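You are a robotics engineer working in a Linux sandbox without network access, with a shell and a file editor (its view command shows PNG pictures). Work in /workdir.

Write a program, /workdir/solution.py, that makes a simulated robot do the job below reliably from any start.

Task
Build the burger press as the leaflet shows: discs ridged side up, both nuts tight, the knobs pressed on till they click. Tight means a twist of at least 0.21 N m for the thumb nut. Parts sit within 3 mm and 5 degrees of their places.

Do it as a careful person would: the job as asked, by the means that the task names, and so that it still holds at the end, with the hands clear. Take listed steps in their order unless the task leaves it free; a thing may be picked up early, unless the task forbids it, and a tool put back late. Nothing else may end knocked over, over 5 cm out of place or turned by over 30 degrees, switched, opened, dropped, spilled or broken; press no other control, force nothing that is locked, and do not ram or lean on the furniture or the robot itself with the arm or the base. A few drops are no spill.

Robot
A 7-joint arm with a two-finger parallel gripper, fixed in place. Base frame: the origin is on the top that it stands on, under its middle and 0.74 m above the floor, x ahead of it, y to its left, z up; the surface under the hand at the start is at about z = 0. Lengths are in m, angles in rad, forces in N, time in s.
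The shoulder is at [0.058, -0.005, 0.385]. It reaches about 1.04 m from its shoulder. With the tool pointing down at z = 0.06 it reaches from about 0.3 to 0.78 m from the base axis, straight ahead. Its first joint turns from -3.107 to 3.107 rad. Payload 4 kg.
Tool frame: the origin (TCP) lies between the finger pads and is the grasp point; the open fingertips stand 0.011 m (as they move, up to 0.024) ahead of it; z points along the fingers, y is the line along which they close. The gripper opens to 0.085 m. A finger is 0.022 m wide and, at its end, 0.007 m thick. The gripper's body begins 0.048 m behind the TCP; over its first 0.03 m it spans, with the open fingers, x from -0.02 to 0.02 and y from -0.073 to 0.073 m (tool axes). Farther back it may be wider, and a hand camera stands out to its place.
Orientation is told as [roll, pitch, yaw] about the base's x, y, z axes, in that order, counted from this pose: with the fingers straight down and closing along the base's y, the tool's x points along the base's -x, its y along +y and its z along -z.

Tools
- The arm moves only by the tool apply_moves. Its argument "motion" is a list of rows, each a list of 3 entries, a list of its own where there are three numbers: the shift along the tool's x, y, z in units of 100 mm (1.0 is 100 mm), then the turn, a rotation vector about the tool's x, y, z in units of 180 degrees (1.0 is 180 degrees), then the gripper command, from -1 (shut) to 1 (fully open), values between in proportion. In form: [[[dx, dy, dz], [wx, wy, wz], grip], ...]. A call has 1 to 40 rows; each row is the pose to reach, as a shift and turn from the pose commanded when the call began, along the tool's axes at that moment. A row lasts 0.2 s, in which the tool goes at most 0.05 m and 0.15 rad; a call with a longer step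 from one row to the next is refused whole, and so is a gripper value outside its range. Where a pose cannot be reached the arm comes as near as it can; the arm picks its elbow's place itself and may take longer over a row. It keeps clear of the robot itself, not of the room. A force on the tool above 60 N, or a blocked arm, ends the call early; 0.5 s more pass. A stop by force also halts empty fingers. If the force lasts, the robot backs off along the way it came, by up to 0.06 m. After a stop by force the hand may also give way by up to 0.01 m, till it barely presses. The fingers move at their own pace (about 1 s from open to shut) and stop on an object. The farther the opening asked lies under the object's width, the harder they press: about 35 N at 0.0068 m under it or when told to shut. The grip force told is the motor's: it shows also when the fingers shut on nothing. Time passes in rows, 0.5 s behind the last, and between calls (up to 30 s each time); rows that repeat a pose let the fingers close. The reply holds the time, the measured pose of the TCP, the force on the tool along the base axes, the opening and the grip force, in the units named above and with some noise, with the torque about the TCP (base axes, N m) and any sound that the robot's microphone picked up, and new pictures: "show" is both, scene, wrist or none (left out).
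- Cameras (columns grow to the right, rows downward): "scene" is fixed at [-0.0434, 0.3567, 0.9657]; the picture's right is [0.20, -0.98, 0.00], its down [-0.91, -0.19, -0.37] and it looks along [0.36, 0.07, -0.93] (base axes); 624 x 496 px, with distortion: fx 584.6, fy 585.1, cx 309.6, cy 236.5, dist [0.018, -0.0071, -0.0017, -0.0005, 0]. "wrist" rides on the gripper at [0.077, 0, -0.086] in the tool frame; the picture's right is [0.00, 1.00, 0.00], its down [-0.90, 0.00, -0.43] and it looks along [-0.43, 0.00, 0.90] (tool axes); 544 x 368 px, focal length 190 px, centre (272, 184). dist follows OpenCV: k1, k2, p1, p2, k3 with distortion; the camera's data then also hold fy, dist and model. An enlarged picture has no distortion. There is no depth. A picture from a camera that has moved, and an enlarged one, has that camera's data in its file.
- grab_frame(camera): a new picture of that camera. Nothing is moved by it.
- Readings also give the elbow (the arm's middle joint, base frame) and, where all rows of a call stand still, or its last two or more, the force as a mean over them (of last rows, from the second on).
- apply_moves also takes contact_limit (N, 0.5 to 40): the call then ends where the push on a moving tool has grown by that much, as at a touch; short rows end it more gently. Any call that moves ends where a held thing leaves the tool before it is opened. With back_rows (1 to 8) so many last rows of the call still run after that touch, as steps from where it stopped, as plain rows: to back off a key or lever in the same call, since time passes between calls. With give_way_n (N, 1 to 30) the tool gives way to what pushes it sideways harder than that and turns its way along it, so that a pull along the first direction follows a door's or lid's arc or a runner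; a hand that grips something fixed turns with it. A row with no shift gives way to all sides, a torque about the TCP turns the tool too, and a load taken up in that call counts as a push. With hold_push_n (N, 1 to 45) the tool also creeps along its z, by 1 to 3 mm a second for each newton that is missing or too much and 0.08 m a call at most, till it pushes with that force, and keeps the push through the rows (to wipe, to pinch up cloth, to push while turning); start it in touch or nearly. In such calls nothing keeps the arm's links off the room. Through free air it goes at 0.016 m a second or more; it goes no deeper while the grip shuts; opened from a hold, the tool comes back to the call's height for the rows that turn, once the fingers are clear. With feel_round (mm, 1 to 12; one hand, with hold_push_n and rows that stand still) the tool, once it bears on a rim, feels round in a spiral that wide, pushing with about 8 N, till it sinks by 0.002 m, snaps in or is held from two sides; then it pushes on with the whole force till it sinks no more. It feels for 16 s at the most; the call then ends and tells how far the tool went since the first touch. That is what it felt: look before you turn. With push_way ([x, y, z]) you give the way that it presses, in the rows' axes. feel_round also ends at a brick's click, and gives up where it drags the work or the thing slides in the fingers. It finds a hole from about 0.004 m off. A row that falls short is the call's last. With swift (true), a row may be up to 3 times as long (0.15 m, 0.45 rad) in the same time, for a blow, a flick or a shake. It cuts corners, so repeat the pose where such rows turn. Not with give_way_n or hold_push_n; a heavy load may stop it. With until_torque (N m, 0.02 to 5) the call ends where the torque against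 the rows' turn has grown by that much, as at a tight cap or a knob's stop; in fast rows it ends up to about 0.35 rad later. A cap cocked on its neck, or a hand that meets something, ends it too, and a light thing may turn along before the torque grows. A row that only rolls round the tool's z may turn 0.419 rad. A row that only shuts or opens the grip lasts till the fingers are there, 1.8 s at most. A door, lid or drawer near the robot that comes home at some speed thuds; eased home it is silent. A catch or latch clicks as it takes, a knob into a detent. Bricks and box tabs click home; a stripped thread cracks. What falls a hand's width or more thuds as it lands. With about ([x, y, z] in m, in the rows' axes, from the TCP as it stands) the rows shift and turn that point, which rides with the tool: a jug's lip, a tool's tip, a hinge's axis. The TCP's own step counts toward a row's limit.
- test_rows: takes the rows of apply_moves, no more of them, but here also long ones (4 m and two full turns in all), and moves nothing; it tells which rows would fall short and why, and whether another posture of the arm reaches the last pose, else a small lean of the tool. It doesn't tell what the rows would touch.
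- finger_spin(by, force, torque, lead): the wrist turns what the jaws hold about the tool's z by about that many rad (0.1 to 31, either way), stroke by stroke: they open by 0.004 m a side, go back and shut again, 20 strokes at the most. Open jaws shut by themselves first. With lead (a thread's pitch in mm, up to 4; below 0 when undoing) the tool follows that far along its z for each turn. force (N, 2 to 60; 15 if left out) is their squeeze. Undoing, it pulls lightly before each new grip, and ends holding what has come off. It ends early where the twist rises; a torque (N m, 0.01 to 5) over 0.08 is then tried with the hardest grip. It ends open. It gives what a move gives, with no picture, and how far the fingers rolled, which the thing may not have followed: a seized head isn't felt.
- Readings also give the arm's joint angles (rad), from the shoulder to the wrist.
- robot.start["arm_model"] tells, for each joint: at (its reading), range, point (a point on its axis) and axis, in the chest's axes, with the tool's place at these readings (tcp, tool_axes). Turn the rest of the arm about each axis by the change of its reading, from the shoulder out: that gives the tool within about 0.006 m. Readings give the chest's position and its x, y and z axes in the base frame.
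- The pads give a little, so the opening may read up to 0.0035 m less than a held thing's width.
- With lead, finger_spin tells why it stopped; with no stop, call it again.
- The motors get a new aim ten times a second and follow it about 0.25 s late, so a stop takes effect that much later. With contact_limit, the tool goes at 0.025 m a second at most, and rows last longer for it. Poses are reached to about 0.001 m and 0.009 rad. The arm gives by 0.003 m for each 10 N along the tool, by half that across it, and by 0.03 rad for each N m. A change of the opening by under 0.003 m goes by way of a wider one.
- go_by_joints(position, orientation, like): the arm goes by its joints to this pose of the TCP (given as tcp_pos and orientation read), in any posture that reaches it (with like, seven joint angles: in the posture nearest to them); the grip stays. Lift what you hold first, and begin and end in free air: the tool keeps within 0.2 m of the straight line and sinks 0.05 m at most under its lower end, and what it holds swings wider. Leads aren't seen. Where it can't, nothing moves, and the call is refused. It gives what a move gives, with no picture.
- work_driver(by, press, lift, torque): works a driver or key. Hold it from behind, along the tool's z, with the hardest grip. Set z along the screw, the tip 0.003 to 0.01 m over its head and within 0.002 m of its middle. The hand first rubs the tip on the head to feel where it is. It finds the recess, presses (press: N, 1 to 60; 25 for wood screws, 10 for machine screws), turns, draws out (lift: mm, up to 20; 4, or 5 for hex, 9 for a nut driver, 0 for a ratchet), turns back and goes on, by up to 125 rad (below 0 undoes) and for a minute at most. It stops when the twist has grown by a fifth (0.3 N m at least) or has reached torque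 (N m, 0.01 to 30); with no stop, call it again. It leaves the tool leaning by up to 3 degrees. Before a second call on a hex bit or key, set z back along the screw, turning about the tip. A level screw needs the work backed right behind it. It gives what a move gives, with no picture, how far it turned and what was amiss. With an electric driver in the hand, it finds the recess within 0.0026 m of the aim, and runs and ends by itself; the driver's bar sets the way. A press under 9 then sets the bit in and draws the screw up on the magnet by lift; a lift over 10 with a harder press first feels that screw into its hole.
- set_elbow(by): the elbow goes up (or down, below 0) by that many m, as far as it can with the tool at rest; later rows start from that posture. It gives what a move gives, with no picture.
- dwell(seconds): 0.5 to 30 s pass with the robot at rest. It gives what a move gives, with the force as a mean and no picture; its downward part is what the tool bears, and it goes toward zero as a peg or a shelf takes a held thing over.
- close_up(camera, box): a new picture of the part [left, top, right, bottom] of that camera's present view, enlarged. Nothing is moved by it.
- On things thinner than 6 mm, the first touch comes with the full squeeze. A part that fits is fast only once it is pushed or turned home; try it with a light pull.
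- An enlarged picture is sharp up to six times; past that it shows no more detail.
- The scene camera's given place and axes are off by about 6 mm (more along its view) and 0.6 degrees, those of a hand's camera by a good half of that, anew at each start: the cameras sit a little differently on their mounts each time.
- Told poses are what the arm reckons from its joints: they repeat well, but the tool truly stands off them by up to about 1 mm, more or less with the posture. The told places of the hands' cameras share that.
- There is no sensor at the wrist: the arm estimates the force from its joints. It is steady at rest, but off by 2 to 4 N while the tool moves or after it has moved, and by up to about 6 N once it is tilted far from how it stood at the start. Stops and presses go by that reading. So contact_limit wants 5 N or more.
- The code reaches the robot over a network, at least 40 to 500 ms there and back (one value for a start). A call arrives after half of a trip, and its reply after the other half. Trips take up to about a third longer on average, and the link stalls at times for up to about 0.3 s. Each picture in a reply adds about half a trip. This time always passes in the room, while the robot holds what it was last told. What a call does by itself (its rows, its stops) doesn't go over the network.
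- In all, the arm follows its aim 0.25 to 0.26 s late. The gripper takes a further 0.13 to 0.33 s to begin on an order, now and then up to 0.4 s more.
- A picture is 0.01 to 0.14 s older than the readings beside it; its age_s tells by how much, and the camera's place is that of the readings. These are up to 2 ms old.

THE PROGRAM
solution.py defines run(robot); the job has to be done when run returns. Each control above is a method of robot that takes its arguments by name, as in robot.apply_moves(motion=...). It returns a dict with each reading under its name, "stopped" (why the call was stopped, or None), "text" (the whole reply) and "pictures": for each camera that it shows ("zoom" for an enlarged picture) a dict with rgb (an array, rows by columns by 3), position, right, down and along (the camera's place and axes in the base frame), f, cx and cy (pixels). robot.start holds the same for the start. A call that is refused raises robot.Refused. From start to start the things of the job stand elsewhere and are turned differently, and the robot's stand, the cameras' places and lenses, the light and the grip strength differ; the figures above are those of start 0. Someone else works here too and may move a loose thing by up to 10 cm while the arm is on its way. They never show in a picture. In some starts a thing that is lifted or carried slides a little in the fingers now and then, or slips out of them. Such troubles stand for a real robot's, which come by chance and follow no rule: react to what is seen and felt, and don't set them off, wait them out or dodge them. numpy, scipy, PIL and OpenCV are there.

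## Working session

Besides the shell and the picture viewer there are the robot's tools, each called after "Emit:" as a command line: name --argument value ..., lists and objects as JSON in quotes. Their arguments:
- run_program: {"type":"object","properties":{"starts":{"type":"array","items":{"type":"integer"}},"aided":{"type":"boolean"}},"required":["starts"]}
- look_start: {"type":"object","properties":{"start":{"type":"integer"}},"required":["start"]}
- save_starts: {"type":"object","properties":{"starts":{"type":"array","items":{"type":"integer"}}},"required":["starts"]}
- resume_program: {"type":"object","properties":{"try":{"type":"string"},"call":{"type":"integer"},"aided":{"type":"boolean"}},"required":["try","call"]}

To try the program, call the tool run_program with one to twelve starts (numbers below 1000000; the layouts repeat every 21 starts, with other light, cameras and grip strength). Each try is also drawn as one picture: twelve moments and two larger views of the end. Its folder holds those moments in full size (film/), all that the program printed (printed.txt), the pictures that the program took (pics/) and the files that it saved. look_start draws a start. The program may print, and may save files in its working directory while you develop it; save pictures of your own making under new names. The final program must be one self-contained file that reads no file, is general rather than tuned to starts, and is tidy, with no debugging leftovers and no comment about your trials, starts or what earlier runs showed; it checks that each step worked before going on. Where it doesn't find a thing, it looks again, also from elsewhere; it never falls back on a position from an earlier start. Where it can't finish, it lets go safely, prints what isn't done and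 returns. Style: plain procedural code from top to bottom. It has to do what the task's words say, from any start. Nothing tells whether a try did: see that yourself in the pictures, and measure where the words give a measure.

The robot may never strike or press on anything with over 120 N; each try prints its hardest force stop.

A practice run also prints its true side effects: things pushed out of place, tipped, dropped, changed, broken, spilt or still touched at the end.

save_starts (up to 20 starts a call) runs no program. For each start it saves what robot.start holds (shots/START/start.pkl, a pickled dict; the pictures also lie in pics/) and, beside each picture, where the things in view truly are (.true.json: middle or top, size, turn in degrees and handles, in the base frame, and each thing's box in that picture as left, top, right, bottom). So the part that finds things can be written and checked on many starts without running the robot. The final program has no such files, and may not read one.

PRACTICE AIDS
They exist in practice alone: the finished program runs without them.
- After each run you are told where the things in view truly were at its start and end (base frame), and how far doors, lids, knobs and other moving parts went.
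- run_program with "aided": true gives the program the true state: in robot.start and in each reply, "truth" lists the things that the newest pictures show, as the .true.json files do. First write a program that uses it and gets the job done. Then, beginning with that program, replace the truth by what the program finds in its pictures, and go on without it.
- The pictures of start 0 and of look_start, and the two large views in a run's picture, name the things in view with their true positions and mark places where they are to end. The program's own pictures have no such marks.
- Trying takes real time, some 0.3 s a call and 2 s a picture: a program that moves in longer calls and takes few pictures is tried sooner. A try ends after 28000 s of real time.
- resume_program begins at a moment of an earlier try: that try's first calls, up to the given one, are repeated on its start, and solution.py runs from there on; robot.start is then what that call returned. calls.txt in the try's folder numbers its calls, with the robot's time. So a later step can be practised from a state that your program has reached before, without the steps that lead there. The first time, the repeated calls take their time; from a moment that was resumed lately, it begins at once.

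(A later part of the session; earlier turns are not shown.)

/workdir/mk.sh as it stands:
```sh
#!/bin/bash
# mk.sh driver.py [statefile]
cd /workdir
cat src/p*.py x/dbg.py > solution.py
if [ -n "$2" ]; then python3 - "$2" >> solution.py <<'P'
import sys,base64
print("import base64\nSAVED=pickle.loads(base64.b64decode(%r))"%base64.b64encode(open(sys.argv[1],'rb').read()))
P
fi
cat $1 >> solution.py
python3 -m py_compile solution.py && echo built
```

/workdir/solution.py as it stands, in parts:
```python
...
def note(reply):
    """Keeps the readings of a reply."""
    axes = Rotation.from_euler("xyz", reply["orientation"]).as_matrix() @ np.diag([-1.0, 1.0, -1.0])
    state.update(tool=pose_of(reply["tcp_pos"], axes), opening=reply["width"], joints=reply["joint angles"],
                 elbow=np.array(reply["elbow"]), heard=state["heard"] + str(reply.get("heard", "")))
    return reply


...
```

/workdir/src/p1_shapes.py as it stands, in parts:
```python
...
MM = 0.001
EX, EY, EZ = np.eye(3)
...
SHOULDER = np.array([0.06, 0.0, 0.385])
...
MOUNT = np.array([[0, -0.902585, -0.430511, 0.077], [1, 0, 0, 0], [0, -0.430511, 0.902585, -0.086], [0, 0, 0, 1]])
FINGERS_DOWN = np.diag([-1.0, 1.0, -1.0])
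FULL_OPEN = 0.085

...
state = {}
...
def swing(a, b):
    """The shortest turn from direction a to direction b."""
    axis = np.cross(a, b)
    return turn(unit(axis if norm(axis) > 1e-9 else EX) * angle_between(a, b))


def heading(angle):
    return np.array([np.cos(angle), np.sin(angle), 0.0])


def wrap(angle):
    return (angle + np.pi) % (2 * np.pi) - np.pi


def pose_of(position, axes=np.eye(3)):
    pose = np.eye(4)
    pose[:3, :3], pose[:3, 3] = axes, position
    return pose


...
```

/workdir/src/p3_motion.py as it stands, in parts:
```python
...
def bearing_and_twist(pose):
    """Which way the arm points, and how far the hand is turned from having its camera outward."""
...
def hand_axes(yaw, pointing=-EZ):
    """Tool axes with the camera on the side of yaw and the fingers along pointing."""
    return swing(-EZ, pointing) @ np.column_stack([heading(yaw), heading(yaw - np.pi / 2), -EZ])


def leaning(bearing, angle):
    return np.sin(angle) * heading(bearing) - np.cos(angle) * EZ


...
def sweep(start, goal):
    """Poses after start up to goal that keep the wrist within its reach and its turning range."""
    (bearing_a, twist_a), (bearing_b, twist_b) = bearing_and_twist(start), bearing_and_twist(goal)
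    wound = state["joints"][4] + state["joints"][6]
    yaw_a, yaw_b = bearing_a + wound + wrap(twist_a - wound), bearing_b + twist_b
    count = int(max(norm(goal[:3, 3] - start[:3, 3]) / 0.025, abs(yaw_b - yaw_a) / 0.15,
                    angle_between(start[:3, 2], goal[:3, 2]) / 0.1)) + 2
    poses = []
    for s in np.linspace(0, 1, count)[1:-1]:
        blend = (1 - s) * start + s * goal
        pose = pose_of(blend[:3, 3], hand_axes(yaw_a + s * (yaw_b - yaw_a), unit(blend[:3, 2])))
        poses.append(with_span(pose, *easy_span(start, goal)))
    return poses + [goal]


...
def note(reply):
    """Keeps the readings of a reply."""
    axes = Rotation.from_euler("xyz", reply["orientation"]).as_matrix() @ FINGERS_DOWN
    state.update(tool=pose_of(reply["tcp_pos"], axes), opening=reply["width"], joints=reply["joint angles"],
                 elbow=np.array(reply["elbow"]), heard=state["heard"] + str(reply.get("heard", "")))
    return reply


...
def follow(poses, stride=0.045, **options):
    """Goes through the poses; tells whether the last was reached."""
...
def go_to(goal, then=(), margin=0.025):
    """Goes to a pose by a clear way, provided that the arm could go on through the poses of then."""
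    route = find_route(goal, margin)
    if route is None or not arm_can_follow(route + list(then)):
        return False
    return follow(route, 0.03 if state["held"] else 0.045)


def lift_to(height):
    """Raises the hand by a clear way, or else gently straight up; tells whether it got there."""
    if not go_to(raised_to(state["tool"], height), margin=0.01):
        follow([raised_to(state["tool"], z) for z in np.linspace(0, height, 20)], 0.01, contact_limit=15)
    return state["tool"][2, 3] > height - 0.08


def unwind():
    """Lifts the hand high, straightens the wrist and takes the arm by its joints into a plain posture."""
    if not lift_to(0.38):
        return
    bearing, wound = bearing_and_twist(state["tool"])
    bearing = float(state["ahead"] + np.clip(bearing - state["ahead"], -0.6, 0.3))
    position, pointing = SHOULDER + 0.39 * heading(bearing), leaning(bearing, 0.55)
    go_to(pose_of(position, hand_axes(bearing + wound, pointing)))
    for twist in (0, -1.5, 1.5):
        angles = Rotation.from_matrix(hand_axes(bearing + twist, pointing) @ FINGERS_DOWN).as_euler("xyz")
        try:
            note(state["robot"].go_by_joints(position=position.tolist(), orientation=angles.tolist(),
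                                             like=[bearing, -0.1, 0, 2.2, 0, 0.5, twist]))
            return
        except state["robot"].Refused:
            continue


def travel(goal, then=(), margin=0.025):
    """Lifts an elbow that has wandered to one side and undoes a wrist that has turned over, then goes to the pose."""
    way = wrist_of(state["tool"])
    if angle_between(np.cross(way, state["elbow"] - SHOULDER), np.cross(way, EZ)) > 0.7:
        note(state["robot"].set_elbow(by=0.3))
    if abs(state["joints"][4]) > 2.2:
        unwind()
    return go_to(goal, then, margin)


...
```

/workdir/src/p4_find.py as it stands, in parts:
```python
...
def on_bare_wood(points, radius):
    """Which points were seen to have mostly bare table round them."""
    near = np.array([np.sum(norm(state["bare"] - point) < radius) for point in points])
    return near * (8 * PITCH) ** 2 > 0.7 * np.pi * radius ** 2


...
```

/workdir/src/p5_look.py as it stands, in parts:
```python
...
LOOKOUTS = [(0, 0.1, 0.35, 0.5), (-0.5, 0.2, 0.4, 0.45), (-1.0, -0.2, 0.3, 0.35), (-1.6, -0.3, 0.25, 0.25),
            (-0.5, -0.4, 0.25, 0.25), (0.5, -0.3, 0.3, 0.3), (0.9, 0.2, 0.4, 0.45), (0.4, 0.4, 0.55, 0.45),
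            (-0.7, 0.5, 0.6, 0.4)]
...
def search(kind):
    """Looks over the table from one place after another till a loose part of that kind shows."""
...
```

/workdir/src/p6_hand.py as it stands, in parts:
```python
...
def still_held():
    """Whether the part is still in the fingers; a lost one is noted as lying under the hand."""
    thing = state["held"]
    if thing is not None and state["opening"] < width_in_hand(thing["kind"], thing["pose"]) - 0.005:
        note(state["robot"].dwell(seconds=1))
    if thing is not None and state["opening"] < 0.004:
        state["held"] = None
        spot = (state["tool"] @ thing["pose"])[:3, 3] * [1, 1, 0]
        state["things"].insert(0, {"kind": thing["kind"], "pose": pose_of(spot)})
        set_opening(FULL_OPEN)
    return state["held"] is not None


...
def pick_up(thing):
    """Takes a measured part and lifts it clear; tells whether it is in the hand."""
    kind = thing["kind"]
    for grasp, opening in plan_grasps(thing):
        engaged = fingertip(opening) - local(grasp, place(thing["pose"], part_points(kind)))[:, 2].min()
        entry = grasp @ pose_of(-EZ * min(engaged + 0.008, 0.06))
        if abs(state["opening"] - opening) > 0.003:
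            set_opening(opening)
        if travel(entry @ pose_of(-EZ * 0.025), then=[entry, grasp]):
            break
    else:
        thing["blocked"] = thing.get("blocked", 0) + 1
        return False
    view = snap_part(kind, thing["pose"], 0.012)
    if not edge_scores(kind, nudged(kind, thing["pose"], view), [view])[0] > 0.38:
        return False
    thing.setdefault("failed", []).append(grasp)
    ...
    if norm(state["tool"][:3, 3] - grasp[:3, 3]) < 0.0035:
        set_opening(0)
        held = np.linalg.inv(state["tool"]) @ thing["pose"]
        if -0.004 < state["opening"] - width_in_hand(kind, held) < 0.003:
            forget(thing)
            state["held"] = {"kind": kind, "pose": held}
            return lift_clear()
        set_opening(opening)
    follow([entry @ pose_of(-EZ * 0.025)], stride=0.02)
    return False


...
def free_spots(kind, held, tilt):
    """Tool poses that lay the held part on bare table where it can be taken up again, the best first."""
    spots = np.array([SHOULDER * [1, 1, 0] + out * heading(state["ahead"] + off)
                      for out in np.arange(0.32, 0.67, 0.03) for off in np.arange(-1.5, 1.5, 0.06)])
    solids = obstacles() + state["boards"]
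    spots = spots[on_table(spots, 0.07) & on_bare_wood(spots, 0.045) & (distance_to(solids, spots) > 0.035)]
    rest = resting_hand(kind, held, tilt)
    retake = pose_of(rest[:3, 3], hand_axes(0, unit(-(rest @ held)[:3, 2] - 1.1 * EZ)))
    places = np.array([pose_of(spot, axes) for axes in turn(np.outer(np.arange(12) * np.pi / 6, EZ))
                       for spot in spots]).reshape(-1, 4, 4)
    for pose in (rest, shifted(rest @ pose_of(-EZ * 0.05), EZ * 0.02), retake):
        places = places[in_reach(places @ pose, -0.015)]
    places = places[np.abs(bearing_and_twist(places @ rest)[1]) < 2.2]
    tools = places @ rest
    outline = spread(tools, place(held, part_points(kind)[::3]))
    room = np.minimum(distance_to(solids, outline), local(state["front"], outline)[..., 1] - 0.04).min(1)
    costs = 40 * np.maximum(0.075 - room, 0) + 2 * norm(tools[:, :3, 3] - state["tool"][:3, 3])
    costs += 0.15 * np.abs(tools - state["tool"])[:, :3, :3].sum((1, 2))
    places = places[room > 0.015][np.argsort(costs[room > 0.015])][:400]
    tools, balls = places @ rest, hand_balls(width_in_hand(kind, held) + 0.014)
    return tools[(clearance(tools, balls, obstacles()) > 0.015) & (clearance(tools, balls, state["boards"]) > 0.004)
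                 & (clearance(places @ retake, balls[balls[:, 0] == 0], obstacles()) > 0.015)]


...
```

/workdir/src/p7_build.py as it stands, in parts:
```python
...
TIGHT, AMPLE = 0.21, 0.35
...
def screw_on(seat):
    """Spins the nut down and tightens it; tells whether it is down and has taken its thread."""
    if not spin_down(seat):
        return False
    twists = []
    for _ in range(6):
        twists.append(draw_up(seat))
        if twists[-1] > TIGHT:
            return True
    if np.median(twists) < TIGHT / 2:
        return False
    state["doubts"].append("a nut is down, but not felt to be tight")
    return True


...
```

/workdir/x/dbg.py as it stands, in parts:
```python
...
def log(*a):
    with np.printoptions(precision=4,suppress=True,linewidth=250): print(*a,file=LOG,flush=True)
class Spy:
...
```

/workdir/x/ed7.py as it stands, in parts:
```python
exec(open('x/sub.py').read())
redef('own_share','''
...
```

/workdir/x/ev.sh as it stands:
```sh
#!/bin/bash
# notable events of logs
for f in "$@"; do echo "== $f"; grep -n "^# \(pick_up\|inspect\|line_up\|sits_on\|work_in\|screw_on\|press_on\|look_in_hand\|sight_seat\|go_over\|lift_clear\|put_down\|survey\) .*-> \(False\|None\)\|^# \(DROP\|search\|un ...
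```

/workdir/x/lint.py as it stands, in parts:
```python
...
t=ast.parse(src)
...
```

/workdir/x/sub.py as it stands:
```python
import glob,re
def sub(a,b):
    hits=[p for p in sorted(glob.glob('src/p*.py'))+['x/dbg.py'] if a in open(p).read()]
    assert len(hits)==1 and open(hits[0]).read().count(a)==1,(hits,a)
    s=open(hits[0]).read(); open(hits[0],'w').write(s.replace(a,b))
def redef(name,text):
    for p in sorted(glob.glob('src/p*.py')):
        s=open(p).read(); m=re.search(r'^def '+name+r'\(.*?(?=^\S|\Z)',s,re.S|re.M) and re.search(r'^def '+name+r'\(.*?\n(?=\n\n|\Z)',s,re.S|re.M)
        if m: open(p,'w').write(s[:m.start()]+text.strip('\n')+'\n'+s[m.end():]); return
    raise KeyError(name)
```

View /workdir/v/bare.jpg

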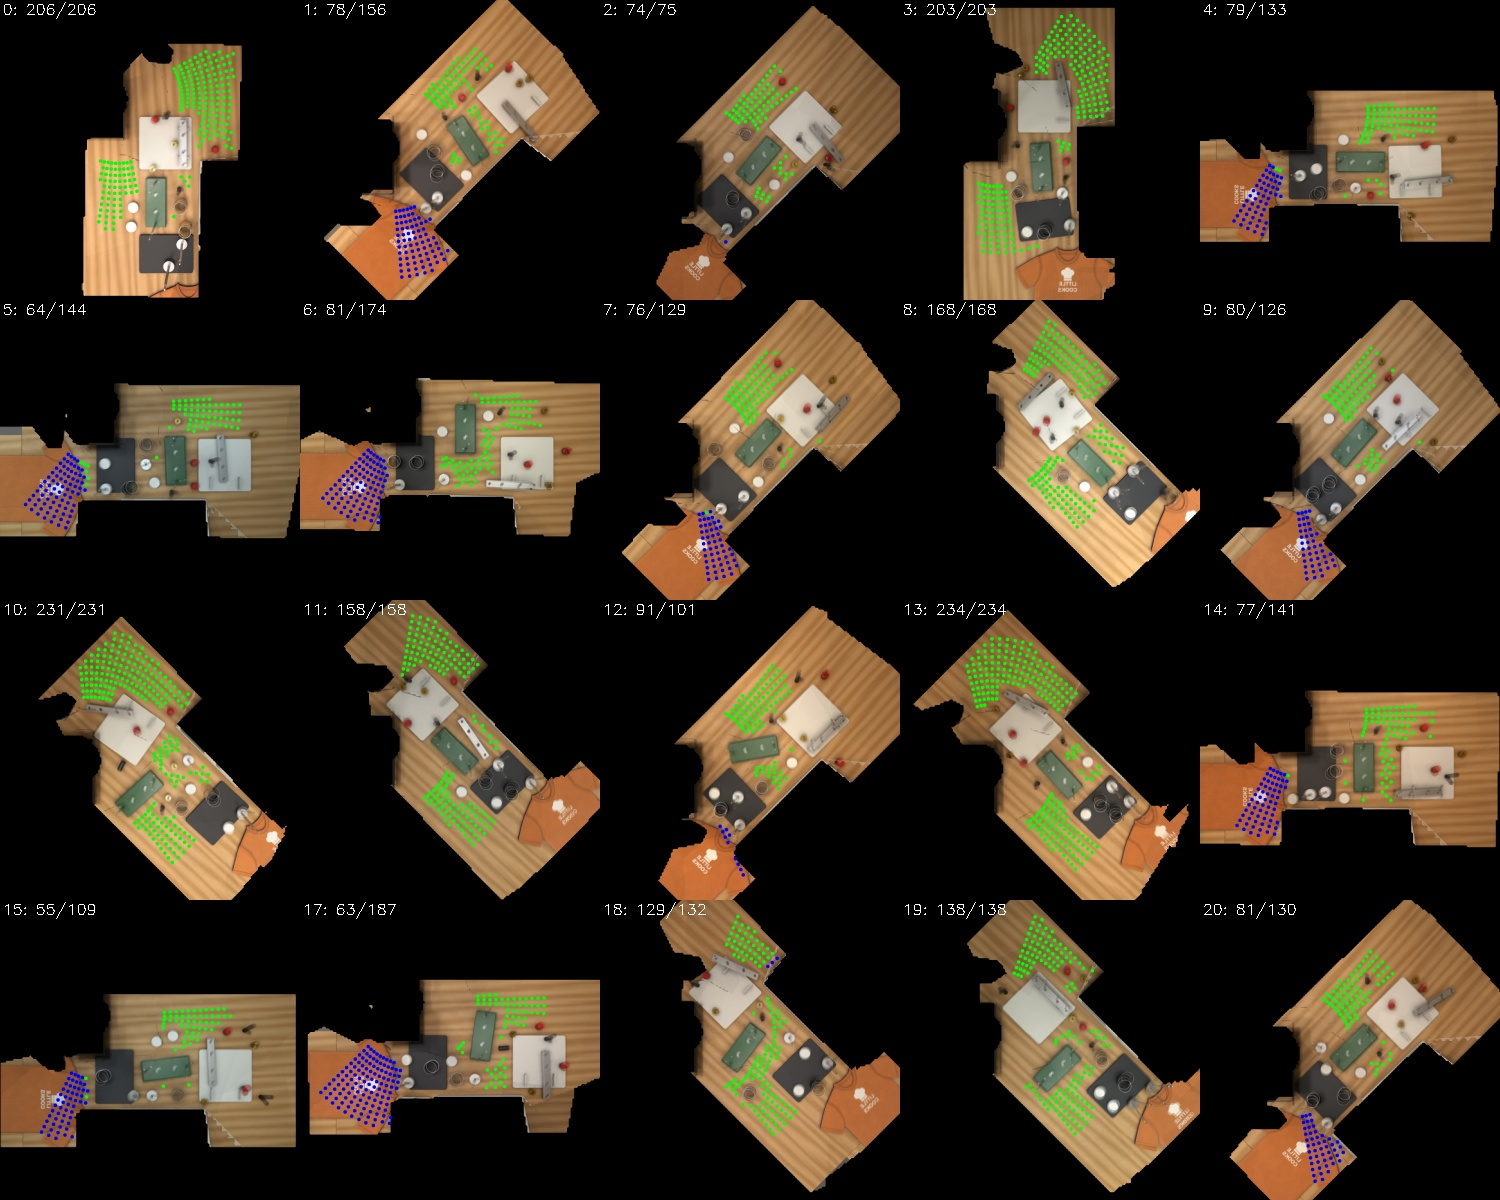

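```bash
cd /workdir && cat > /tmp/e.py <<'E'
exec(open('x/sub.py').read())
sub(''' & on_bare_wood(spots, 0.045) &''',''' &''')
sub('''    costs += 0.15 * np.abs(tools - state["tool"])[:, :3, :3].sum((1, 2))
''','''    costs += 0.15 * np.abs(tools - state["tool"])[:, :3, :3].sum((1, 2)) + 5 * ~on_bare_wood(places[:, :3, 3], 0.045)
''')
sub('''        state["held"] = None
        spot = (state["tool"]''','''        print(f"A {thing['kind']} slipped out of the fingers.")
        state["held"] = None
        spot = (state["tool"]''')
sub('''        if twists[-1] > TIGHT:
            return True''','''        if twists[-1] > TIGHT:
            print(f"A nut is tight at {twists[-1]:.2f} N m.")
            return True''')
E
python3 /tmp/e.py; python3 x/lint.py; cat > x/unw.py <<'E'

def run(robot):
    robot=Spy(robot)
    state.update(SAVED,robot=robot,heard='',doubts=[],lookouts=cycle(LOOKOUTS)); note(robot.start)
    state['grip']=-1.0
    state['things']=[t for t in state['things'] if not (t['kind']=='disc' and 'step' not in t)]
    state['held']=dict(kind='disc',pose=pose_of(np.array([4.2,-.2,13.5])*MM,swing(EZ,np.array([.496,0,.868]))))
    unwind()
    rng=np.random.default_rng(1)
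    for i in range(10):
        b=state['ahead']+rng.uniform(-.6,.3); tw=rng.choice([-1,1])*rng.uniform(.3,2.4); s=np.sign(tw)
        ax=hand_axes(b+tw,leaning(b,.55))
        try: note(robot.go_by_joints(position=(SHOULDER+.39*heading(b)).tolist(),orientation=Rotation.from_matrix(ax@FINGERS_DOWN).as_euler('xyz').tolist(),like=[b,-.1,0,2.2,s*2.9,-.5,tw-s*2.9]))
        except robot.Refused: continue
        b2=b+rng.uniform(-.3,.3)
        go_to(pose_of(SHOULDER*[1,1,0]+rng.uniform(.3,.5)*heading(b2)+.2*EZ,hand_axes(b2+tw,leaning(b2,rng.uniform(-.6,.2)))))
        log('# TRY',np.round(state['joints'],1)); unwind(); log('# GOT',np.round(state['joints'],1))
E
./mk.sh x/unw.py runs/028_start80/state_122.pkl
```

```text
unused ['run']
run undefined {'refusal'}
long []
built
```

Emit:
resume_program --try "028_start80" --call 167

```text
start 80: the program ran to its end; ended at 226 s after 17 calls; force stops 0; side effects: press disc is still touched; picture: runs/029_start80/film.png
truly, at the start (base frame, m): press base middle [0.403, 0.17, 0.051], turned 98.0 degrees; ridged disc middle [0.029, 0.291, 0.013], turned -139.0 degrees; mould ring middle [0.156, 0.325, 0.026], turned -133.0 degrees; press punch middle [0.04, 0.402, 0.058], turned 160.0 degrees; spacer sleeve middle [0.504, 0.23, 0.01], turned 85.0 degrees; ridged disc middle [0.249, 0.295, 0.01], turned 172.0 degrees; mould ring middle [0.271, 0.383, 0.018], turned 108.0 degrees; press punch middle [0.363, 0.384, 0.05], turned -51.0 degrees; spacer sleeve middle [0.714, 0.185, 0.032], turned 10.0 degrees; press bridge middle [0.71, 0.361, 0.014], turned 89.0 degrees; thumb nut middle [0.644, 0.446, 0.009], turned 48.0 degrees; punch knob middle [0.677, 0.123, 0.015], turned 173.0 degrees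; thumb nut middle [0.55, 0.162, 0.013], turned 2.0 degrees; punch knob middle [0.789, 0.316, 0.023], turned 126.0 degrees; press leaflet middle [0.389, 0.562, 0.133], turned 0.0 degrees; mould board middle [0.13, 0.302, 0.004], turned 0.0 degrees
truly, at the end (base frame, m): press base middle [0.403, 0.17, 0.051], turned 98.0 degrees; ridged disc middle [0.409, 0.13, 0.026], turned 154.0 degrees; mould ring middle [0.156, 0.325, 0.026], turned -133.0 degrees; spacer sleeve middle [0.504, 0.23, 0.01], turned 85.0 degrees; ridged disc middle [0.358, 0.276, 0.372], turned -103.0 degrees; mould ring middle [0.271, 0.383, 0.018], turned 108.0 degrees; press punch middle [0.363, 0.384, 0.05], turned -51.0 degrees; spacer sleeve middle [0.714, 0.185, 0.032], turned 10.0 degrees; press bridge middle [0.71, 0.361, 0.014], turned 89.0 degrees; thumb nut middle [0.644, 0.446, 0.009], turned 48.0 degrees; punch knob middle [0.677, 0.123, 0.015], turned 173.0 degrees; thumb nut middle [0.55, 0.162, 0.013], turned 2.0 degrees; punch knob middle [0.789, 0.316, 0.023], turned 126.0 degrees; press leaflet middle [0.389, 0.562, 0.133], turned 0.0 degrees; mould board middle [0.13, 0.302, 0.004], turned 0.0 degrees
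```

```bash
cd /workdir; sed -E 's/ F=[^ ]*//; s/ T=[^ ]*//; s/\{[^}]*\}//' runs/029_start80/log.txt | cut -c1-220
```

```text
[2] apply_ 12  t=222.2 p=[0.2921,0.2828,0.3802] o=[0.002,-0.52,-2.718] w=0.0526 g=37.8 q=[0.2,0.7,-1.0,1.3,-2.9,-1.8,2.4]
[4] apply_ 10  t=224.9 p=[0.3454,0.2664,0.3846] o=[-0.199,0.517,-2.764] w=0.0526 g=37.8 q=[-0.9,0.3,-1.9,2.2,-2.5,-0.6,2.2]
[5] go_by_joints REFUSED it found no way there; nothing moved
[6] go_by_joints REFUSED it found no way there; nothing moved
[7] go_by_joints REFUSED it found no way there; nothing moved
# unwind -> None  cpu 0.0 v-1
[8] go_by_joints REFUSED it found no way there; nothing moved
[9] go_by_joints REFUSED it found no way there; nothing moved
[10] go_by_joints REFUSED it found no way there; nothing moved
[11] go_by_joints REFUSED it found no way there; nothing moved
[12] go_by_joints REFUSED it found no way there; nothing moved
[13] go_by_joints REFUSED it found no way there; nothing moved
[14] go_by_joints REFUSED it found no way there; nothing moved
[15] go_by_joints REFUSED it found no way there; nothing moved
[16] go_by_joints REFUSED it found no way there; nothing moved
[17] go_by_joints REFUSED it found no way there; nothing moved
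```

```bash
cd /workdir && python3 - <<'E'
import glob,re
for f in sorted(glob.glob('runs/*/log.txt')):
    L=open(f).read().split('\n'); last=''; ref=0
    for l in L:
        if 'go_by_joints REFUSED' in l: ref+=1; continue
        if ' q=[' in l:
            if 'go_by_' in l or ref:
                g=lambda s:(re.search(r' g=(\S+)',s)[1],re.search(r' p=(\S+)',s)[1],re.search(r' q=(\S+)',s)[1])
                if 'start80' not in f or 'go_by' in l: print(f[5:16],'ref',ref,'OK ' if 'go_by_' in l else 'NO ',*g(last),'->',g(l)[2] if 'go_by_' in l else '')
            last=l; ref=0
E
```

```text
018_start11 ref 0 OK  0.1 [0.3099,-0.0352,0.3796] [1.4,0.5,2.1,2.1,-0.4,1.4,-2.4] -> [-0.1,0.3,0.0,1.6,-0.0,1.3,0.0]
021_start14 ref 9 NO  22.6 [0.512,0.1705,0.3799] [-1.5,-0.8,-1.3,2.1,-1.3,0.8,0.8] -> 
021_start17 ref 0 OK  0.3 [0.4183,0.0711,0.3796] [1.2,0.6,1.7,1.8,2.5,-1.5,-3.0] -> [0.4,0.3,0.0,1.6,-0.0,1.3,0.0]
021_start6/ ref 0 OK  0.1 [0.7161,0.1272,0.3796] [0.2,1.1,-0.5,0.0,-2.6,-2.0,3.0] -> [0.3,0.3,-0.0,1.6,0.0,1.3,-0.0]
025_start22 ref 0 OK  0.0 [0.2501,-0.2856,0.38] [0.2,0.4,1.6,1.8,2.8,-1.3,-2.5] -> [-0.7,0.3,0.1,1.6,-0.0,1.3,0.0]
025_start26 ref 0 OK  0.2 [0.3396,0.2618,0.3804] [3.0,-0.9,1.3,1.7,0.9,1.7,-0.7] -> [0.8,0.3,0.0,1.6,0.0,1.3,0.0]
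025_start31 ref 0 OK  0.1 [0.5909,0.1609,0.3795] [2.5,-0.6,1.8,1.9,1.2,0.8,-1.0] -> [0.3,0.3,0.0,1.6,-0.0,1.3,0.0]
026_start41 ref 0 OK  0.2 [0.2437,-0.2879,0.3797] [-2.0,0.6,-1.6,1.8,-2.6,-1.4,2.8] -> [-0.6,0.3,-0.1,1.6,0.0,1.3,-0.0]
026_start41 ref 0 OK  0.1 [0.2617,-0.2775,0.3798] [-0.0,0.2,1.1,1.8,3.0,-1.2,-2.7] -> [-0.6,0.3,-0.0,1.6,0.0,1.3,0.0]
026_start41 ref 0 OK  0.0 [0.3951,-0.1624,0.3798] [0.6,0.5,1.5,1.8,2.7,-1.4,-2.7] -> [-0.4,0.3,0.0,1.6,-0.0,1.3,0.0]
026_start41 ref 0 OK  0.0 [0.365,-0.2389,0.0618] [-0.1,1.5,-0.1,2.5,-0.9,-1.7,-0.7] -> [-0.0,0.3,-0.0,1.6,0.0,1.3,-0.0]
026_start43 ref 0 OK  0.1 [0.3415,-0.2901,0.3804] [-1.2,0.8,-0.9,1.1,-2.8,-2.0,2.7] -> [-0.7,0.3,0.0,1.6,-0.0,1.3,0.0]
026_start48 ref 0 OK  0.0 [0.5301,0.1931,0.3798] [-2.6,-0.2,-3.0,2.0,-3.0,-0.4,2.9] -> [0.4,0.3,-0.1,1.6,0.0,1.3,-0.0]
026_start48 ref 0 OK  0.0 [0.527,0.278,0.38] [0.1,0.8,-1.0,1.1,-2.5,-1.6,2.8] -> [0.5,0.3,0.0,1.6,-0.0,1.3,0.0]
026_start55 ref 0 OK  0.0 [0.27,0.2155,0.3796] [-0.4,0.6,-1.8,1.9,-2.5,-1.4,3.0] -> [0.1,0.3,-0.0,1.6,0.0,1.3,0.0]
026_start55 ref 0 OK  0.0 [0.3776,0.1888,0.3801] [-0.4,0.6,-1.5,1.7,-2.5,-1.4,2.7] -> [0.1,0.3,0.0,1.6,-0.0,1.3,0.0]
026_start55 ref 0 OK  0.0 [0.3238,-0.0487,0.3793] [1.4,0.3,2.0,2.0,2.8,-1.3,-2.4] -> [-0.1,0.3,0.0,1.6,-0.0,1.3,0.0]
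026_start56 ref 0 OK  0.1 [0.5513,-0.0216,0.3799] [0.5,0.6,1.0,1.4,2.6,-1.5,-2.6] -> [0.1,0.3,0.0,1.6,0.0,1.3,-0.0]
026_start59 ref 0 OK  0.0 [-0.2385,0.3102,0.3812] [1.6,0.6,-1.2,1.5,-2.6,-1.4,2.4] -> [1.1,0.3,-0.0,1.6,0.0,1.3,0.0]
028_start79 ref 1 OK  0.0 [0.4236,-0.1641,0.38] [-1.3,0.6,-1.3,1.6,-2.6,-1.4,2.8] -> [-0.2,0.3,0.0,1.6,-0.0,1.3,-1.5]
028_start80 ref 0 OK  0.1 [0.6177,0.2948,0.3799] [0.7,0.9,0.8,0.6,2.6,-1.7,-2.8] -> [0.5,0.3,0.0,1.6,0.0,1.3,-0.0]
028_start81 ref 0 OK  0.0 [0.4251,-0.0396,0.3801] [-0.6,0.2,-0.6,1.7,-3.0,-1.2,2.4] -> [-0.1,0.3,0.0,1.6,-0.0,1.3,0.0]
```

```bash
cd /workdir && cat > /tmp/e.py <<'E'
exec(open('x/sub.py').read())
redef('unwind','''
def unwind():
    """Lifts the empty hand high and takes the arm by its joints into a plain posture."""
    if state["held"] or not lift_to(0.38):
        return
    bearing = float(state["ahead"] + np.clip(bearing_and_twist(state["tool"])[0] - state["ahead"], -0.6, 0.3))
    for out, twist in product((0.42, 0.32, 0.52), (0, -1.5, 1.5)):
        try:
            note(state["robot"].go_by_joints(position=(SHOULDER + out * heading(bearing)).tolist(),
                                             orientation=[0, 0, float(wrap(bearing + twist + np.pi))],
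                                             like=[bearing, 0.3, 0, 1.6, 0, 1.25, twist]))
            return
        except state["robot"].Refused:
            continue


def wrist_turned_over():
    roll, bend = state["joints"][4:6]
    return abs(roll) > (1.7 if bend < 0 else 2.2)
''')
sub('''    if abs(state["joints"][4]) > 2.2:
        unwind()''','''    if wrist_turned_over():
        unwind()''')
sub('@ FINGERS_DOWN','@ np.diag([-1.0, 1.0, -1.0])')
sub('''FINGERS_DOWN = np.diag([-1.0, 1.0, -1.0])
''','')
sub('''    wound = state["joints"][4] + state["joints"][6]
''','''    wound = state["joints"][4] + state["joints"][6] if start is state["tool"] else 0
''')
sub('''        entry = grasp @ pose_of(-EZ * min(engaged + 0.008, 0.06))
''','''        entry = grasp @ pose_of(-EZ * min(engaged + 0.008, 0.06))
        before = entry @ pose_of(-EZ * 0.025)
''')
sub('''        if travel(entry @ pose_of(-EZ * 0.025), then=[entry, grasp]):''','''        if travel(before, [entry, grasp]) and (not wrist_turned_over() or travel(before, [entry, grasp])):''')
sub('''    follow([entry @ pose_of(-EZ * 0.025)], stride=0.02)''','''    follow([before], stride=0.02)''')
E
python3 /tmp/e.py; python3 x/lint.py
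python3 - <<'E'
import glob,re
# how often would the new trigger fire
for f in sorted(glob.glob('runs/028*/log.txt')):
    qs=[eval(m) for m in re.findall(r' q=(\[\S+\])',open(f).read())]
    n=sum(1 for a,b in zip(qs,qs[1:]) if (abs(b[4])>(1.7 if b[5]<0 else 2.2)) and not (abs(a[4])>(1.7 if a[5]<0 else 2.2)))
    print(f[5:16],n,max(abs(q[4]+q[6]) for q in qs).__round__(1),end=' | ')
E
echo; sed -n '128,146p' runs/028_start82/log.txt | sed -E 's/ o=[^ ]*//; s/ T=[^ ]*//' | cut -c1-200; grep -n -m1 -A16 "^# add_things" runs/028_start82/log.txt | cut -c1-100 | grep punch; cat x/drop.py
```

```text
unused ['run']
run undefined {'refusal'}
long []
028_start72 0 4.0 | 028_start73 0 3.5 | 028_start74 0 3.9 | 028_start75 0 4.0 | 028_start76 0 3.8 | 028_start77 0 3.8 | 028_start78 1 4.0 | 028_start79 1 4.1 | 028_start80 2 3.7 | 028_start81 1 3.3 | 028_start82 0 4.0 | 
[111] apply_ 8  t=155.5 p=[0.5912,0.2909,0.0702] F=[-1.4,-1.1,1.5] w=0.0668 g=0.0 q=[0.5,1.1,0.0,1.2,-0.0,0.8,0.1]
   fit nudged disc (v30) <[591.2,290.8,7.6] z[0.004,-0.006,1.0]> moved [-0.3 -0.4  0. ] [0.7908]
[113] apply_ 1  t=156.8 p=[0.5917,0.2919,0.0449] F=[0.3,-0.5,1.0] w=0.0668 g=0.0 q=[0.5,1.1,0.0,1.2,-0.0,0.8,0.1]
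[114] apply_ 1 {'contact_limit': 9} t=158.1 p=[0.5911,0.29,0.03] F=[0.2,-1.2,1.4] w=0.0668 g=0.0 q=[0.5,1.1,0.0,1.2,-0.0,0.8,0.1]
[115] apply_ 1  t=160.1 p=[0.5913,0.2901,0.0305] F=[-0.1,-1.1,1.4] w=0.0524 g=20.7 q=[0.5,1.1,0.0,1.2,-0.0,0.8,0.1]
[116] apply_ 5  t=161.8 p=[0.5912,0.2902,0.0744] F=[0.1,-1.5,0.7] w=0.0524 g=21.7 q=[0.5,1.1,0.0,1.2,-0.0,0.9,0.1]
# lift_clear -> True  cpu 0.0 v30
# pick_up disc<[591.4,291.2,7.6] z[0.004,-0.006,1.0]> s0.63 -> True  cpu 0.7 v30
# look_in_hand -> True ('disc<[0.1,0.2,22.8] z[-0.004,0.001,-1.0]>', [0.62, 0.62, 0.41, 0.62, 0.34, 0.26]) cpu 0.1 v31
# fetch disc -> True  cpu 1.1 v31
[119] apply_ 16  t=166.3 p=[0.3262,0.2309,0.1386] F=[1.1,-2.3,0.7] w=0.0524 g=21.6 q=[0.9,0.6,0.3,2.2,-0.4,0.5,-1.0]
# go_over disc <[354.6,203.3,20.0] z[0.0,0.0,1.0]> -> 3.142  cpu 0.0 v31
# look_in_hand -> True ('disc<[0.3,0.2,28.0] z[-0.007,0.001,-1.0]>', [0.38, 0.4, 0.23, 0.4, 0.21, 0.19]) cpu 0.1 v32
   fit sight_seat boss (v33) <[354.1,203.3,0.0] z[0.0,0.0,1.0]> moved [-0.5 -0.1  0. ] [0.7446]
# sight_seat disc 0.041 -> <[354.1,203.3,20.0] z[0.0,0.0,1.0]>  cpu 0.0 v33
# line_up disc 0.041 -> None  cpu 0.2 v33
# fit_part disc 0.041 -> None  cpu 0.2 v33
CHECKPOINT disc 121
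[123] apply_ 11  t=170.4 p=[0.4137,0.3542,0.0684] F=[-0.2,-1.9,0.8] w=0.0524 g=21.7 q=[1.0,0.9,0.4,1.7,-0.6,0.6,-1.4]
25-   punch<[841.0,263.7,5.4] z[0.138,0.137,0.981]> s0.72
RNG=[]; DROPPED=set(); PDROP=.4; PFLIP=.4
_go_over=go_over
def rng():
    if not RNG: RNG.append(np.random.default_rng(int(abs(state['camera_fix'][0,3])*1e8)))
    return RNG[0]
def go_over(kind,seat):
    step=steps_left()[0]
    if step not in DROPPED:
        DROPPED.add(step)
        if rng().random()<(PDROP if kind not in('ring','punch','bridge') else .55):
            tools=[tool_for(seat,y) for y in (0,np.pi)]
            t=min(tools,key=lambda t:abs(bearing_and_twist(t)[1]))
            route=find_route(shifted(t,EZ*(max(SEATS[kind][1]+25,115)*MM-seat[2,3]))@pose_of(-EX*.04),.025)
            if route and arm_can_follow(route):
                rows=rows_to(paced(route,.03)[:40]); k=int(rng().uniform(.15,1)*len(rows)); rows=rows[:k+4]
                for r in rows[k:]: r[2]=float(min(2*(GRIPS[kind][0]+.02)/FULL_OPEN-1,1))
                note(state['robot'].apply_moves(motion=rows)); state['robot'].dwell(seconds=1); set_opening(0); log('# DROP',kind,state['tool'][:3,3])
                if not still_held(): return None
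    return _go_over(kind,seat)
_fetch2=fetch
def fetch(kind):
    global ways_to_hold
    if kind=='disc' and 'flip' not in DROPPED:
        DROPPED.add('flip')
        if rng().random()<PFLIP:
            w=ways_to_hold; ways_to_hold=lambda k:[(c-9*abs(h[0,2]),h) for c,h in w(k) if abs(h[0,2])>.7]
            th=loose(["disc"])[0]; ok=locate(th) and pick_up(th) and look_in_hand(); ways_to_hold=w
            if ok:
                h=state['held']['pose']
                for tool in free_spots(kind,h,2.05)[:60:4]:
                    tool=shifted(tool,EZ*max(.003,.006-lowest([tool],hand_balls(.07))[0]))
                    if travel(shifted(tool,EZ*.04),then=[tool]):
                        follow([tool],.01); let_go(.008); log('# DROP flip',state['tool'][:3,3]); DROPPED.add(steps_left()[0]); break
    return _fetch2(kind)
```

```bash
cd /workdir && ./mk.sh x/drop.py; sed -i 's/\\|REFUSED" /" /' x/ev.sh
```

```text
built
```

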